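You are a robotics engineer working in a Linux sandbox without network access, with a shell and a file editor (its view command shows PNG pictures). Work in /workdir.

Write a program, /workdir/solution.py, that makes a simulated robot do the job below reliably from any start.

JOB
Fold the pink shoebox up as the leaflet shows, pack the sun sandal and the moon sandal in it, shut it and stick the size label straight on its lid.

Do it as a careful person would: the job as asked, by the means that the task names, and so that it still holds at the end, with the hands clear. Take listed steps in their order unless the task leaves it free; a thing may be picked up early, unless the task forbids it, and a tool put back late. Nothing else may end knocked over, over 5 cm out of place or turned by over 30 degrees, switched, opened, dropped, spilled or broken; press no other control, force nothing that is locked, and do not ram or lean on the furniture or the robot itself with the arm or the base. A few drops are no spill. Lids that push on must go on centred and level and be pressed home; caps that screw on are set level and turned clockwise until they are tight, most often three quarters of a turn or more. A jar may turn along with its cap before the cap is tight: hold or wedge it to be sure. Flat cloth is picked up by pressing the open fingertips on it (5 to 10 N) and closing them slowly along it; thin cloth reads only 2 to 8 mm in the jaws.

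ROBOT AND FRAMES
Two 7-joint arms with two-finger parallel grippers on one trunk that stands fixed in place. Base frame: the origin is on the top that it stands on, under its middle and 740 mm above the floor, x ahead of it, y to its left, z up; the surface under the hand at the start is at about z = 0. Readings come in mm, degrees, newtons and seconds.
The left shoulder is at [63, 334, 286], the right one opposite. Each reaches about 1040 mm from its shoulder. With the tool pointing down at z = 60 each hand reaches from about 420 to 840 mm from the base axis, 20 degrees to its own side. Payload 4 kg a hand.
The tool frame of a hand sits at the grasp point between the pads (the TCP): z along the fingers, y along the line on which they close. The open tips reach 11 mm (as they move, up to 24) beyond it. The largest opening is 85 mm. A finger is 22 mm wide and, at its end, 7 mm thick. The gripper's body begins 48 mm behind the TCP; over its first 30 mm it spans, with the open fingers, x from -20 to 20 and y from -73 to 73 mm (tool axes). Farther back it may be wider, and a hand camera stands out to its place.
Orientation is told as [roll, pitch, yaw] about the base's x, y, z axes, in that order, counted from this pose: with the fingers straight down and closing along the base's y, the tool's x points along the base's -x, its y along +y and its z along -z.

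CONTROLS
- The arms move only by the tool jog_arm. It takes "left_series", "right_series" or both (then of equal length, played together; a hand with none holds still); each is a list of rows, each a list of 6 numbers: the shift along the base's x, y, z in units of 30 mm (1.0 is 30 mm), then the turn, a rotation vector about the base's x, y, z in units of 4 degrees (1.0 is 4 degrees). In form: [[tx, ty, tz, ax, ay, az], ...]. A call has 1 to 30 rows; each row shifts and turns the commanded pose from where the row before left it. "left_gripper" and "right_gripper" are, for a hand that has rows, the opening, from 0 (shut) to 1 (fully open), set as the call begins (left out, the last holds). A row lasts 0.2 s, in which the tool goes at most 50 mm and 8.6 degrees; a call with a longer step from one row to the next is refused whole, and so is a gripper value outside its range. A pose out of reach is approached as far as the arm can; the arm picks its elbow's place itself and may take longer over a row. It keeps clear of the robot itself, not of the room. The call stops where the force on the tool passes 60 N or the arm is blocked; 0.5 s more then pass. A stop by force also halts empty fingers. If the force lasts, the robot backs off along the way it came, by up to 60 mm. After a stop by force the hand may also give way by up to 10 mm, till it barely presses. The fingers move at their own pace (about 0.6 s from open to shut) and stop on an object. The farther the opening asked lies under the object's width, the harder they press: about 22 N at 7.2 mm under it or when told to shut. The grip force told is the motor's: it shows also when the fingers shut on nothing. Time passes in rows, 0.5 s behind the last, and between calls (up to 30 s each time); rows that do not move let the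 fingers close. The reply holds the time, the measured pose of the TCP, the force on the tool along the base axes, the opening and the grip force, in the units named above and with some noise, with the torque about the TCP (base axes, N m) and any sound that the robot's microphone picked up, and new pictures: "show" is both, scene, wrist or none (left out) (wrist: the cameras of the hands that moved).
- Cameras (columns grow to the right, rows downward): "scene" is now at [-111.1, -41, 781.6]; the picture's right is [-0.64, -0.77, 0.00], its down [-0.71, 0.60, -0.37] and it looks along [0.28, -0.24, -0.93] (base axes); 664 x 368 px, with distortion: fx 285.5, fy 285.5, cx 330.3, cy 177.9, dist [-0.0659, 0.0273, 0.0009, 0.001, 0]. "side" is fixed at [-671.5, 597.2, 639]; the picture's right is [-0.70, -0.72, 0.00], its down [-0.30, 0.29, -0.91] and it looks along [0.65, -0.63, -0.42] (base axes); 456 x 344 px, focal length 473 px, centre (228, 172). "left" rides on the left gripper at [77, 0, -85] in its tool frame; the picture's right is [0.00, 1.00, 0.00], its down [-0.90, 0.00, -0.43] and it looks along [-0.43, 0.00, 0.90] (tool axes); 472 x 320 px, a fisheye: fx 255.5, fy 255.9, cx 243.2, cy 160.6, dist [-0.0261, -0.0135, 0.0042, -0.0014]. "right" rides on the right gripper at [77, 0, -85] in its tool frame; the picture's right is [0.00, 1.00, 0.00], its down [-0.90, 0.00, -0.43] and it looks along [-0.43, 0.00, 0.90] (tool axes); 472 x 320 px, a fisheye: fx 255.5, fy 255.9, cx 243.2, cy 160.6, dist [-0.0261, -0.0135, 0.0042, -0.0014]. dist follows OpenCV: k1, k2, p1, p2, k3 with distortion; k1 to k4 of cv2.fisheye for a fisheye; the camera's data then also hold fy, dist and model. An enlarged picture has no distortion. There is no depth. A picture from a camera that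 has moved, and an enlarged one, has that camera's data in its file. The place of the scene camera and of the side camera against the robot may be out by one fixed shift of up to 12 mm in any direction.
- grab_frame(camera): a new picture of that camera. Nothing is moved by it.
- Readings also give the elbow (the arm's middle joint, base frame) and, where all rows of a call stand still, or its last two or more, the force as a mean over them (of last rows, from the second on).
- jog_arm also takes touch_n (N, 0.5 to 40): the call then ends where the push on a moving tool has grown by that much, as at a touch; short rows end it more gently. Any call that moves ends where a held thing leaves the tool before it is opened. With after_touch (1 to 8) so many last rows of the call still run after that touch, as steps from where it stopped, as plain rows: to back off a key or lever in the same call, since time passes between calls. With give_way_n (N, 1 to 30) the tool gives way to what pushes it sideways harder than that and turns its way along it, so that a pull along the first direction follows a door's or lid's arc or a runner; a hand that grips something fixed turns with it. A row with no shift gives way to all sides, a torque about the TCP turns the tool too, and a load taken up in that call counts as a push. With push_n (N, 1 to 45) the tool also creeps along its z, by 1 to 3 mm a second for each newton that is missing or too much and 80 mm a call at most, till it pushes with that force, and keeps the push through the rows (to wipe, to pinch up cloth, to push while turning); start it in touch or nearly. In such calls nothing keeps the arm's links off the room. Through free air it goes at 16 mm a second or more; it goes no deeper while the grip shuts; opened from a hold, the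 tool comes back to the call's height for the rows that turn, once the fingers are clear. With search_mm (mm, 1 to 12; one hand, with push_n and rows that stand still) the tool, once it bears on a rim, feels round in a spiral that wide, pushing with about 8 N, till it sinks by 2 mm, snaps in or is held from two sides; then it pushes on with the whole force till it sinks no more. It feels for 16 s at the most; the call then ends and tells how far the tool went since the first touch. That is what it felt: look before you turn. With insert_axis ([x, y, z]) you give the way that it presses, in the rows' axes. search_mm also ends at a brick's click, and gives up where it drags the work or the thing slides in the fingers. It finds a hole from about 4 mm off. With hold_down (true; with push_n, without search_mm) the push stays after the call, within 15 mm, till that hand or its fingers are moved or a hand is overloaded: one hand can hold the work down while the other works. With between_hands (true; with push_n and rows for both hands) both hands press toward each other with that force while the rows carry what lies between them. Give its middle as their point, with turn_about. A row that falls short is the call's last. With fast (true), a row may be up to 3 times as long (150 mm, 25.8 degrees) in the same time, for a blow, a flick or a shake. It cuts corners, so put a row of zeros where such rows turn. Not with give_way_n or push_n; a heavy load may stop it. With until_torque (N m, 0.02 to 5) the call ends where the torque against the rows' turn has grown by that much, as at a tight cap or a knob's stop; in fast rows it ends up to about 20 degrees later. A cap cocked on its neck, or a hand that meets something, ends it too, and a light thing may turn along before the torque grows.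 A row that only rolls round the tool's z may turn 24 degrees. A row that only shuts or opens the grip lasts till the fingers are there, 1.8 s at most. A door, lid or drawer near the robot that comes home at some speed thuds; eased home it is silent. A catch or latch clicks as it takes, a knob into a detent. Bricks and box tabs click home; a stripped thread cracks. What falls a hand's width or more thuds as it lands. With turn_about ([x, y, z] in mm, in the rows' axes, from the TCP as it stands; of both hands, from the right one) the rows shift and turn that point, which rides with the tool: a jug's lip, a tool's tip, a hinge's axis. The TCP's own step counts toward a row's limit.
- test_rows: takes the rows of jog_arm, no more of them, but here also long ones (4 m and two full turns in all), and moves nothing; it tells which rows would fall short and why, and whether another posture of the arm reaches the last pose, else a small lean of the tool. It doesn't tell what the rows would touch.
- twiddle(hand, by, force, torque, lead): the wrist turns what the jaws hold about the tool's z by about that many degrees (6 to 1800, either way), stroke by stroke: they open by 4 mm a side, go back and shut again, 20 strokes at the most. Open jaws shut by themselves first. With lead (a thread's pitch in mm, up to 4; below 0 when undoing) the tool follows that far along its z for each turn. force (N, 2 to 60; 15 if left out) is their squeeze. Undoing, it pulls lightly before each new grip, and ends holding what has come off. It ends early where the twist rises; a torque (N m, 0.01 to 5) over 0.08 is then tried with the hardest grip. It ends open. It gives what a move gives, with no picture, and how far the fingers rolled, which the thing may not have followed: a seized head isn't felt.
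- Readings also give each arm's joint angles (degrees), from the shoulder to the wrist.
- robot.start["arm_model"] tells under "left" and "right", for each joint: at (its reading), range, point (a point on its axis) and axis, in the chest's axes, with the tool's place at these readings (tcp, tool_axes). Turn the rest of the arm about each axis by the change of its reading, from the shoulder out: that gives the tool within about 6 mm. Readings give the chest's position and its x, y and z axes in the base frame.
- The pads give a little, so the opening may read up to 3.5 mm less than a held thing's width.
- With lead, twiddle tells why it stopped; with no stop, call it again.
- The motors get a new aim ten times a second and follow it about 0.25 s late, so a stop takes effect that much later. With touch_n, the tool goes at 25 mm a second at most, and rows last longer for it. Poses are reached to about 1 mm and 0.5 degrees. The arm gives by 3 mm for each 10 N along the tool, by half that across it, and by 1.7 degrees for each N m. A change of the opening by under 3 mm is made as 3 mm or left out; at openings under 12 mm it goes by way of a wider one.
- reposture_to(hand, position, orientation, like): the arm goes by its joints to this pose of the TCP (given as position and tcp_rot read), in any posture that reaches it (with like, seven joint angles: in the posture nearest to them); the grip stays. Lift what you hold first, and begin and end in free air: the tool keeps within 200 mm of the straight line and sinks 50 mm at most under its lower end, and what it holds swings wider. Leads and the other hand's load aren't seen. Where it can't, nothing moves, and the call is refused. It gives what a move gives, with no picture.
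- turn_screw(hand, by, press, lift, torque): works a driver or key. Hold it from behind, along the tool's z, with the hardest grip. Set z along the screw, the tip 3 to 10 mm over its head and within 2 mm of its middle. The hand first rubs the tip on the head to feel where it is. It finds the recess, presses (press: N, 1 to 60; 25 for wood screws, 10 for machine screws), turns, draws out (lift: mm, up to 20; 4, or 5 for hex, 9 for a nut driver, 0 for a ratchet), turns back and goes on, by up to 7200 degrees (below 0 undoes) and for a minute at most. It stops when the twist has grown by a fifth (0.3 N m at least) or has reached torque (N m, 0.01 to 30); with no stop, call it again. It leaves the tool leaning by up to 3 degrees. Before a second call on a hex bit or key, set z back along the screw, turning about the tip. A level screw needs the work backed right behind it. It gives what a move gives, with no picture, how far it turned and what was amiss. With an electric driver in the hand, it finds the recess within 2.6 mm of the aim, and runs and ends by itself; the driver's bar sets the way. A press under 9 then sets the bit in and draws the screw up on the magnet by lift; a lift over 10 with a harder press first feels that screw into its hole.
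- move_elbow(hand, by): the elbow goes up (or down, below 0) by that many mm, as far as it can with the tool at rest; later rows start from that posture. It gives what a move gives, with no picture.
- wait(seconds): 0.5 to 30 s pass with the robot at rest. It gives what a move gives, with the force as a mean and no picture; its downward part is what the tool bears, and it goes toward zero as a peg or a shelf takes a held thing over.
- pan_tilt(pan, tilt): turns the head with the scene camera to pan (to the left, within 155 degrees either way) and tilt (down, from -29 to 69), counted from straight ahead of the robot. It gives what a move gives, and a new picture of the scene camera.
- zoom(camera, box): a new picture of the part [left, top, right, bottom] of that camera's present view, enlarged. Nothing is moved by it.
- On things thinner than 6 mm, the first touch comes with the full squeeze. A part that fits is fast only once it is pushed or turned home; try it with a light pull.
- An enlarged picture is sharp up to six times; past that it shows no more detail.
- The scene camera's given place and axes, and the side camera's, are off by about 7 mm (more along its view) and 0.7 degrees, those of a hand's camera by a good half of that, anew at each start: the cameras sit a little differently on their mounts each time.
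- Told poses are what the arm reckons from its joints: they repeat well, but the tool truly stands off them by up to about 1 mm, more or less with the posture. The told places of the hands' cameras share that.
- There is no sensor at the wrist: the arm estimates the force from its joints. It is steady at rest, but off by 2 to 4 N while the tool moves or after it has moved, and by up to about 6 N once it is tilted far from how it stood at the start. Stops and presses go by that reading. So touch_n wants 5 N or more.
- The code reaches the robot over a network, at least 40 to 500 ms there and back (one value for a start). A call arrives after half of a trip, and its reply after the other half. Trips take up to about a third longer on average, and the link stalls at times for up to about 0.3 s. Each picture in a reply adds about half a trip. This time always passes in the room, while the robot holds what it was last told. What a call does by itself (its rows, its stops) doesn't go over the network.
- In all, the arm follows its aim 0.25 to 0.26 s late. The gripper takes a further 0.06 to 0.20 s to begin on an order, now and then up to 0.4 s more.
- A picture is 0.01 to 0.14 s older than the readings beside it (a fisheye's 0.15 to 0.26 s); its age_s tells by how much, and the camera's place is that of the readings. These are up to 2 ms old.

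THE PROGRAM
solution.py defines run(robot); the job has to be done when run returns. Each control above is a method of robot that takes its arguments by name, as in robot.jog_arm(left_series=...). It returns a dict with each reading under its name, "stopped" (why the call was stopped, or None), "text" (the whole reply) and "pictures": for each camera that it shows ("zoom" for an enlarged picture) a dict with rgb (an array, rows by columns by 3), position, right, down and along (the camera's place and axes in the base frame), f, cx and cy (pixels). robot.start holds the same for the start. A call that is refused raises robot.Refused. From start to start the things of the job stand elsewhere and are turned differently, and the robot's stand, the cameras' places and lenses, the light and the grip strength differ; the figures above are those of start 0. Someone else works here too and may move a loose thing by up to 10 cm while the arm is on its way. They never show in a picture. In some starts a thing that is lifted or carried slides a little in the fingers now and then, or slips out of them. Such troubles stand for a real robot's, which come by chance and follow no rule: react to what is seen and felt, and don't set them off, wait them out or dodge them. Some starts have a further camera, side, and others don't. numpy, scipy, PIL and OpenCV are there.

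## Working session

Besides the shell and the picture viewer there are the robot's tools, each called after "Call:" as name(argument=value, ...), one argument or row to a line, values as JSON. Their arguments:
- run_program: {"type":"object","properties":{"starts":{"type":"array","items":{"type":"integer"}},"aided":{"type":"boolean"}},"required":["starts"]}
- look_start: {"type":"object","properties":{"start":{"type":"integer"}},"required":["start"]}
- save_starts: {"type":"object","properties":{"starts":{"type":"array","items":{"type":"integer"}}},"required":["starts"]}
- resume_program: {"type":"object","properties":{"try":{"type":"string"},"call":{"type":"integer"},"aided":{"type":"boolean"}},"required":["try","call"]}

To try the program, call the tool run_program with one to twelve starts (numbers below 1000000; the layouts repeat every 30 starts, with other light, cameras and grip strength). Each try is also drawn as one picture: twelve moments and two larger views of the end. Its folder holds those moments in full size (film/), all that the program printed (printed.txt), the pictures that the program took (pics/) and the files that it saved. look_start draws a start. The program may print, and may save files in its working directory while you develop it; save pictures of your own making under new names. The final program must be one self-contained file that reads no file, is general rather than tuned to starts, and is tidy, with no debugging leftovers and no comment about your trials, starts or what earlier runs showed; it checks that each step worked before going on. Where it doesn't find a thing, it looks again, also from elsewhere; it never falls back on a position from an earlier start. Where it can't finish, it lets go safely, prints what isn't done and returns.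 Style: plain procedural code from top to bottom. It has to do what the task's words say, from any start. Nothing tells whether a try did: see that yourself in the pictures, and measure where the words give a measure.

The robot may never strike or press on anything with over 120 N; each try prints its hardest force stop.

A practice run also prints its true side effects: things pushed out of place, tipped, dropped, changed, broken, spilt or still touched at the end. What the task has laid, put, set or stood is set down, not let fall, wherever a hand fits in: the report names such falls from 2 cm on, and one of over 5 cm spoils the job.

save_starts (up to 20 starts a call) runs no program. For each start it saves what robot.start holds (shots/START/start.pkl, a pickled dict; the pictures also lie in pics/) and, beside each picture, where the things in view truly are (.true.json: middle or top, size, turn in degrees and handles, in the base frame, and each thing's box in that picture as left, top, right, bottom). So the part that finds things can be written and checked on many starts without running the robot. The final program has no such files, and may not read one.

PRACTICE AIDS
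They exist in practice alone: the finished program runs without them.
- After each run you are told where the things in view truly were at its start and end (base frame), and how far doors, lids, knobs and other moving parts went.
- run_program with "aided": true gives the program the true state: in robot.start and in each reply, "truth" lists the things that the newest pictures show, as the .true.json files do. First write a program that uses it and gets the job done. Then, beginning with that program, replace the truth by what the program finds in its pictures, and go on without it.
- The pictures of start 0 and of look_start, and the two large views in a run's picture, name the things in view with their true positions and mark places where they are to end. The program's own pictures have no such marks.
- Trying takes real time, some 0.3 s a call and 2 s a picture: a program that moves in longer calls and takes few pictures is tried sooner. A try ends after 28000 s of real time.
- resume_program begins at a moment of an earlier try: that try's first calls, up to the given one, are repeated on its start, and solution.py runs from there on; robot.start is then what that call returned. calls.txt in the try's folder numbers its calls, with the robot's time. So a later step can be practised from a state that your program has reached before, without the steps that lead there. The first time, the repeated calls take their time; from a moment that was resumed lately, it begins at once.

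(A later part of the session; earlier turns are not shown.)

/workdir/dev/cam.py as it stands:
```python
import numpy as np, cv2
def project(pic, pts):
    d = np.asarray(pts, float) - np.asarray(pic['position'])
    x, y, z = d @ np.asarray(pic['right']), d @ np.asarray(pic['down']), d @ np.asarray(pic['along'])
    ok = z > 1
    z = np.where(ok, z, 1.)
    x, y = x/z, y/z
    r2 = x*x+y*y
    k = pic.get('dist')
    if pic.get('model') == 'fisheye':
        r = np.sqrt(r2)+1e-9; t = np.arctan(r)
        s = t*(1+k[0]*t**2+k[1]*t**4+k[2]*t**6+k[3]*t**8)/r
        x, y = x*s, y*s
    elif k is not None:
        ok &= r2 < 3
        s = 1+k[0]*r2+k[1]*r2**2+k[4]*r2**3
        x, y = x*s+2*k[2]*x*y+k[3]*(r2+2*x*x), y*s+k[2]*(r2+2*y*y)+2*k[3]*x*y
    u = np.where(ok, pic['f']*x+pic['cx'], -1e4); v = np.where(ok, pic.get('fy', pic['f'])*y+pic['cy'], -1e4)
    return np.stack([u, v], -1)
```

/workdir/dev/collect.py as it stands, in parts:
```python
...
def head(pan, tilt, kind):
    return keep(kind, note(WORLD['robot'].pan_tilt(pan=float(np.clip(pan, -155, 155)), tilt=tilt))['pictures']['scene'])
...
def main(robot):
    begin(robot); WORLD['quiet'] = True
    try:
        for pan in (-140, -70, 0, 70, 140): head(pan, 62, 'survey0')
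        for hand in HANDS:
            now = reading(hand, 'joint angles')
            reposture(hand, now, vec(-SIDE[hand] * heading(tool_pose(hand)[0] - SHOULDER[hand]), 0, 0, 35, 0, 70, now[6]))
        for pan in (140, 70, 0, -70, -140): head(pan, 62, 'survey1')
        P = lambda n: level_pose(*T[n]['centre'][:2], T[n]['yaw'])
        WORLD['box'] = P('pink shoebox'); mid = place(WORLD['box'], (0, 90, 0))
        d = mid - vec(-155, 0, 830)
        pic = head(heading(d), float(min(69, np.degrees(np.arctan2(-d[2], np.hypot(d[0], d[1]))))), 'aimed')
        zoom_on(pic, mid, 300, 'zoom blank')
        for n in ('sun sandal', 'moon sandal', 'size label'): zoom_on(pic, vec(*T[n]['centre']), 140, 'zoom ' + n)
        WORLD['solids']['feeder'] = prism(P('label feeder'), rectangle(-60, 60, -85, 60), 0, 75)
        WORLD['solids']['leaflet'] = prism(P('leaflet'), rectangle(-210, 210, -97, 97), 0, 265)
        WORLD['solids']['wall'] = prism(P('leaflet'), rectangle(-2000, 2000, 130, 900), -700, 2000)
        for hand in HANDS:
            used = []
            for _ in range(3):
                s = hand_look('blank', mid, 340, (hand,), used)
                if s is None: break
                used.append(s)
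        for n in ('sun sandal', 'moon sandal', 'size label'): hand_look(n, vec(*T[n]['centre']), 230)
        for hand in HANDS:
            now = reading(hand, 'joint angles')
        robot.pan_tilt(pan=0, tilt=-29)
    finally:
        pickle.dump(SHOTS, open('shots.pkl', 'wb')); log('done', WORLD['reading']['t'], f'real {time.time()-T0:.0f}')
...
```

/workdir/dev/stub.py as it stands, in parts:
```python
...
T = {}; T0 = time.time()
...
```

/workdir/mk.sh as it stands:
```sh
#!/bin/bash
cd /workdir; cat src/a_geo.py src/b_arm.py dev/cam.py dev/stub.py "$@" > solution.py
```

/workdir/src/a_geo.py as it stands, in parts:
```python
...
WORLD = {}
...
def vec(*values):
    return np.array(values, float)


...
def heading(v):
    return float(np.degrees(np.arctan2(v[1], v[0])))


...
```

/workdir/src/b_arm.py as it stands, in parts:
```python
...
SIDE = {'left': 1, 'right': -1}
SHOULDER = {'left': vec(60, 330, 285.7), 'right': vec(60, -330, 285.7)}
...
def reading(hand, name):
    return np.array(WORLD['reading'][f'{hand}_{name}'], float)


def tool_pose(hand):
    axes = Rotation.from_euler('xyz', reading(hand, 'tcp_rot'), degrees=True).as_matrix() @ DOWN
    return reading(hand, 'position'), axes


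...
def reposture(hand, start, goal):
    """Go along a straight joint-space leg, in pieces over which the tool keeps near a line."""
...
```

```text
truly, at the end (base frame, mm): pink shoebox middle [222.0, -447.0, 1.0], turned -62.0 degrees; sun sandal middle [147.0, -103.0, 14.0], turned 67.0 degrees; pink shoebox inside top [225.0, -445.0, 2.0], turned -62.0 degrees; moon sandal middle [288.0, -156.0, 14.0], turned -68.0 degrees; size label middle [574.0, -636.0, 75.0], turned -21.0 degrees; pink shoebox left lid wing middle [339.0, -266.0, 1.0], turned to 0.0 degrees (shut 90.0, open 0.0); label feeder middle [588.0, -602.0, 38.0], turned -21.0 degrees; pink shoebox left back ear middle [251.0, -304.0, 1.0], turned to 0.0 degrees (shut 90.0, open 0.0); pink shoebox lid middle [387.0, -360.0, 1.0], turned to -0.0 degrees (shut 90.0, open 0.0); pink shoebox tuck flap middle [467.0, -318.0, 1.0], turned to -0.0 degrees (shut 90.0, open 0.0); pink shoebox left inner wall middle [131.0, -275.0, 1.0], turned to 0.0 degrees (shut 90.0, open 0.0); pink shoebox left wall top middle [148.0, -306.0, 1.0], turned to 0.0 degrees (shut 90.0, open 0.0); pink shoebox left outer wall middle [165.0, -338.0, 1.0], turned to -0.0 degrees (shut 90.0, open 0.0); pink shoebox back wall middle [305.0, -403.0, 1.0], turned to -0.0 degrees (shut 90.0, open 0.0); pink shoebox right lid wing middle [437.0, -453.0, 1.0], turned to 0.0 degrees (shut 90.0, open 0.0); leaflet middle [637.0, -205.0, 133.0], turned -40.0 degrees
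truly, parts that move: pink shoebox right inner wall turns from 90 (shut) to 0 (open) degrees: 0 at the start, 0 to 0 on the way, 0 at the end; pink shoebox right wall top turns from 90 (shut) to 0 (open) degrees: 0 at the start, 0 to 0 on the way, 0 at the end; pink shoebox right back ear turns from 90 (shut) to 0 (open) degrees: 0 at the start, 0 to 0 on the way, 0 at the end; pink shoebox right outer wall turns from 90 (shut) to 0 (open) degrees: -0 at the start, -0 to -0 on the way, -0 at the end; pink shoebox right lid wing turns from 90 (shut) to 0 (open) degrees: 0 at the start, 0 to 0 on the way, 0 at the end; pink shoebox right front ear turns from 90 (shut) to 0 (open) degrees: -0 at the start, -0 to -0 on the way, -0 at the end; pink shoebox back wall turns from 90 (shut) to 0 (open) degrees: -0 at the start, -0 to -0 on the way, -0 at the end; pink shoebox left lid wing turns from 90 (shut) to 0 (open) degrees: 0 at the start, 0 to 0 on the way, 0 at the end

start 12: the program ran to its end; ended at 109 s after 42 calls; force stops 0; side effects: none; picture: runs/056_start12/film.png
truly, at the start (base frame, mm): pink shoebox middle [276.0, -386.0, 1.0], turned -43.0 degrees; sun sandal middle [135.0, -88.0, 14.0], turned -71.0 degrees; pink shoebox inside top [279.0, -383.0, 2.0], turned -43.0 degrees; moon sandal middle [258.0, -136.0, 14.0], turned -36.0 degrees; size label middle [622.0, -477.0, 75.0], turned -37.0 degrees; leaflet middle [568.0, -64.0, 133.0], turned -38.0 degrees; pink shoebox right inner wall middle [419.0, -518.0, 1.0], turned to 0.0 degrees (shut 90.0, open 0.0); pink shoebox right wall top middle [393.0, -494.0, 1.0], turned to 0.0 degrees (shut 90.0, open 0.0); pink shoebox right outer wall middle [366.0, -469.0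, 1.0], turned to -0.0 degrees (shut 90.0, open 0.0); label feeder middle [644.0, -447.0, 38.0], turned -37.0 degrees; pink shoebox right back ear middle [422.0, -395.0, 1.0], turned to 0.0 degrees (shut 90.0, open 0.0); pink shoebox right front ear middle [296.0, -531.0, 1.0], turned to -0.0 degrees (shut 90.0, open 0.0); pink shoebox right lid wing middle [481.0, -320.0, 1.0], turned to 0.0 degrees (shut 90.0, open 0.0); pink shoebox tuck flap middle [463.0, -183.0, 1.0], turned to -0.0 degrees (shut 90.0, open 0.0); pink shoebox back wall middle [340.0, -317.0, 1.0], turned to -0.0 degrees (shut 90.0, open 0.0); pink shoebox lid middle [402.0, -249.0, 1.0], turned to -0.0 degrees (shut 90.0, open 0.0)
truly, at the end (base frame, mm): pink shoebox middle [276.0, -386.0, 1.0], turned -43.0 degrees; sun sandal middle [135.0, -88.0, 14.0], turned -71.0 degrees; pink shoebox inside top [279.0, -383.0, 2.0], turned -43.0 degrees; moon sandal middle [258.0, -136.0, 14.0], turned -36.0 degrees; size label middle [622.0, -477.0, 75.0], turned -37.0 degrees; label feeder middle [644.0, -447.0, 38.0], turned -37.0 degrees; pink shoebox right inner wall middle [419.0, -518.0, 1.0], turned to 0.0 degrees (shut 90.0, open 0.0); pink shoebox right back ear middle [422.0, -395.0, 1.0], turned to 0.0 degrees (shut 90.0, open 0.0); pink shoebox right wall top middle [393.0, -494.0, 1.0], turned to 0.0 degrees (shut 90.0, open 0.0); pink shoebox right lid wing middle [481.0, -320.0, 1.0], turned to 0.0 degrees (shut 90.0, open 0.0); pink shoebox right outer wall middle [366.0, -469.0, 1.0], turned to -0.0 degrees (shut 90.0, open 0.0); pink shoebox right front ear middle [296.0, -531.0, 1.0], turned to -0.0 degrees (shut 90.0, open 0.0); pink shoebox back wall middle [340.0, -317.0,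 1.0], turned to -0.0 degrees (shut 90.0, open 0.0); pink shoebox lid middle [402.0, -249.0, 1.0], turned to -0.0 degrees (shut 90.0, open 0.0); sample box lid middle [904.0, -617.0, 16.0], turned 45.0 degrees; pink shoebox left lid wing middle [325.0, -176.0, 1.0], turned to 0.0 degrees (shut 90.0, open 0.0)
truly, parts that move: pink shoebox right inner wall turns from 90 (shut) to 0 (open) degrees: 0 at the start, 0 to 0 on the way, 0 at the end; pink shoebox right wall top turns from 90 (shut) to 0 (open) degrees: 0 at the start, 0 to 0 on the way, 0 at the end; pink shoebox right outer wall turns from 90 (shut) to 0 (open) degrees: -0 at the start, -0 to -0 on the way, -0 at the end; pink shoebox right back ear turns from 90 (shut) to 0 (open) degrees: 0 at the start, 0 to 0 on the way, 0 at the end; pink shoebox right front ear turns from 90 (shut) to 0 (open) degrees: -0 at the start, -0 to -0 on the way, -0 at the end; pink shoebox right lid wing turns from 90 (shut) to 0 (open) degrees: 0 at the start, 0 to 0 on the way, 0 at the end; pink shoebox tuck flap turns from 90 (shut) to 0 (open) degrees: -0 at the start, -0 to -0 on the way, -0 at the end; pink shoebox back wall turns from 90 (shut) to 0 (open) degrees: -0 at the start, -0 to -0 on the way, -0 at the end

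start 13: the program ran to its end; ended at 106 s after 42 calls; force stops 0; side effects: none; picture: runs/056_start13/film.png
truly, at the start (base frame, mm): pink shoebox middle [221.0, -433.0, 1.0], turned -38.0 degrees; sun sandal middle [144.0, -37.0, 14.0], turned -3.0 degrees; pink shoebox inside top [223.0, -429.0, 2.0], turned -38.0 degrees; moon sandal middle [283.0, -123.0, 14.0], turned -48.0 degrees; size label middle [527.0, -488.0, 75.0], turned -68.0 degrees; leaflet middle [538.0, -18.0, 133.0], turned -48.0 degrees; label feeder middle [562.0, -474.0, 38.0], turned -68.0 degrees; pink shoebox right inner wall middle [375.0, -551.0, 1.0], turned to 0.0 degrees (shut 90.0, open 0.0); pink shoebox right wall top middle [347.0, -529.0, 1.0], turned to 0.0 degrees (shut 90.0, open 0.0); pink shoebox right outer wall middle [318.0, -507.0, 1.0], turned to -0.0 degrees (shut 90.0, open 0.0); pink shoebox right back ear middle [367.0, -428.0, 1.0], turned to 0.0 degrees (shut 90.0, open 0.0); pink shoebox right front ear middle [254.0, -575.0, 1.0], turned to -0.0 degrees (shut 90.0, open 0.0); pink shoebox right lid wing middle [420.0, -348.0, 1.0], turned to 0.0 degrees (shut 90.0, open 0.0); pink shoebox tuck flap middle [390.0, -213.0, 1.0], turned to -0.0 degrees (shut 90.0, open 0.0); pink shoebox back wall middle [278.0, -358.0, 1.0], turned to -0.0 degrees (shut 90.0, open 0.0); pink shoebox front wall middle [164.0, -507.0, 1.0], turned to -0.0 degrees (shut 90.0, open 0.0)
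truly, at the end (base frame, mm): pink shoebox middle [221.0, -433.0, 1.0], turned -38.0 degrees; sun sandal middle [144.0, -37.0, 14.0], turned -3.0 degrees; pink shoebox inside top [223.0, -429.0, 2.0], turned -38.0 degrees; moon sandal middle [283.0, -123.0, 14.0], turned -48.0 degrees; size label middle [527.0, -488.0, 75.0], turned -68.0 degrees; label feeder middle [562.0, -474.0, 38.0], turned -68.0 degrees; pink shoebox right lid wing middle [420.0, -348.0, 1.0], turned to 0.0 degrees (shut 90.0, open 0.0); pink shoebox right back ear middle [367.0, -428.0, 1.0], turned to 0.0 degrees (shut 90.0, open 0.0); pink shoebox right inner wall middle [375.0, -551.0, 1.0], turned to 0.0 degrees (shut 90.0, open 0.0); pink shoebox right wall top middle [347.0, -529.0, 1.0], turned to 0.0 degrees (shut 90.0, open 0.0); pink shoebox right outer wall middle [318.0, -507.0, 1.0], turned to -0.0 degrees (shut 90.0, open 0.0); pink shoebox lid middle [335.0, -284.0, 1.0], turned to -0.0 degrees (shut 90.0, open 0.0); pink shoebox back wall middle [278.0, -358.0, 1.0], turned to -0.0 degrees (shut 90.0, open 0.0); pink shoebox tuck flap middle [390.0, -213.0, 1.0], turned to -0.0 degrees (shut 90.0, open 0.0); leaflet middle [538.0, -18.0, 133.0], turned -48.0 degrees; pink shoebox right front ear middle [254.0, -575.0, 1.0], turned to -0.0 degrees (shut 90.0, open 0.0)
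truly, parts that move: pink shoebox right inner wall turns from 90 (shut) to 0 (open) degrees: 0 at the start, 0 to 0 on the way, 0 at the end; pink shoebox right wall top turns from 90 (shut) to 0 (open) degrees: 0 at the start, 0 to 0 on the way, 0 at the end; pink shoebox right outer wall turns from 90 (shut) to 0 (open) degrees: -0 at the start, -0 to -0 on the way, -0 at the end; pink shoebox right back ear turns from 90 (shut) to 0 (open) degrees: 0 at the start, 0 to 0 on the way, 0 at the end; pink shoebox right front ear turns from 90 (shut) to 0 (open) degrees: -0 at the start, -0 to -0 on the way, -0 at the end; pink shoebox right lid wing turns from 90 (shut) to 0 (open) degrees: 0 at the start, 0 to 0 on the way, 0 at the end; pink shoebox tuck flap turns from 90 (shut) to 0 (open) degrees: -0 at the start, -0 to -0 on the way, -0 at the end; pink shoebox back wall turns from 90 (shut) to 0 (open) degrees: -0 at the start, -0 to -0 on the way, -0 at the end
```

```bash
cd /workdir && for s in 2 3 4 5 6 7 8 9 10 11 12 13; do cp runs/056_start$s/shots.pkl data/$s.pkl; done; tail -2 runs/056_start3/log.txt; grep -h -E 'STOP|REFUSED|no look' runs/056_*/log.txt | cut -c1-200 | sort | uniq -c; python3 - <<'E'
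s=open('/workdir/dev/collect.py').read()
s=s.replace("for pan in (140, 70, 0, -70, -140): head(pan, 62, 'survey1')","for pan in (155, 78, 0, -78, -155): head(pan, 69, 'survey1')")
s=s.replace("        WORLD['solids']['feeder']","        if 'leaflet' not in T: T['leaflet'] = {'centre': [-170, 420, 133], 'yaw': 90, 'guess': True}\n        WORLD['solids']['feeder']",1)
s=s.replace("""            now = reading(hand, 'joint angles')
        robot""","""            now = reading(hand, 'joint angles')
            reposture(hand, now, vec(-SIDE[hand] * heading(tool_pose(hand)[0] - SHOULDER[hand]), 0, 0, 35, 0, 20, now[6]))
        robot""")
open('/workdir/dev/collect.py','w').write(s)
E
./mk.sh dev/collect.py
```

```text
KeyError: 'leaflet'

      7    STOP the robot was blocked; the commanded pose is now the measured one
```

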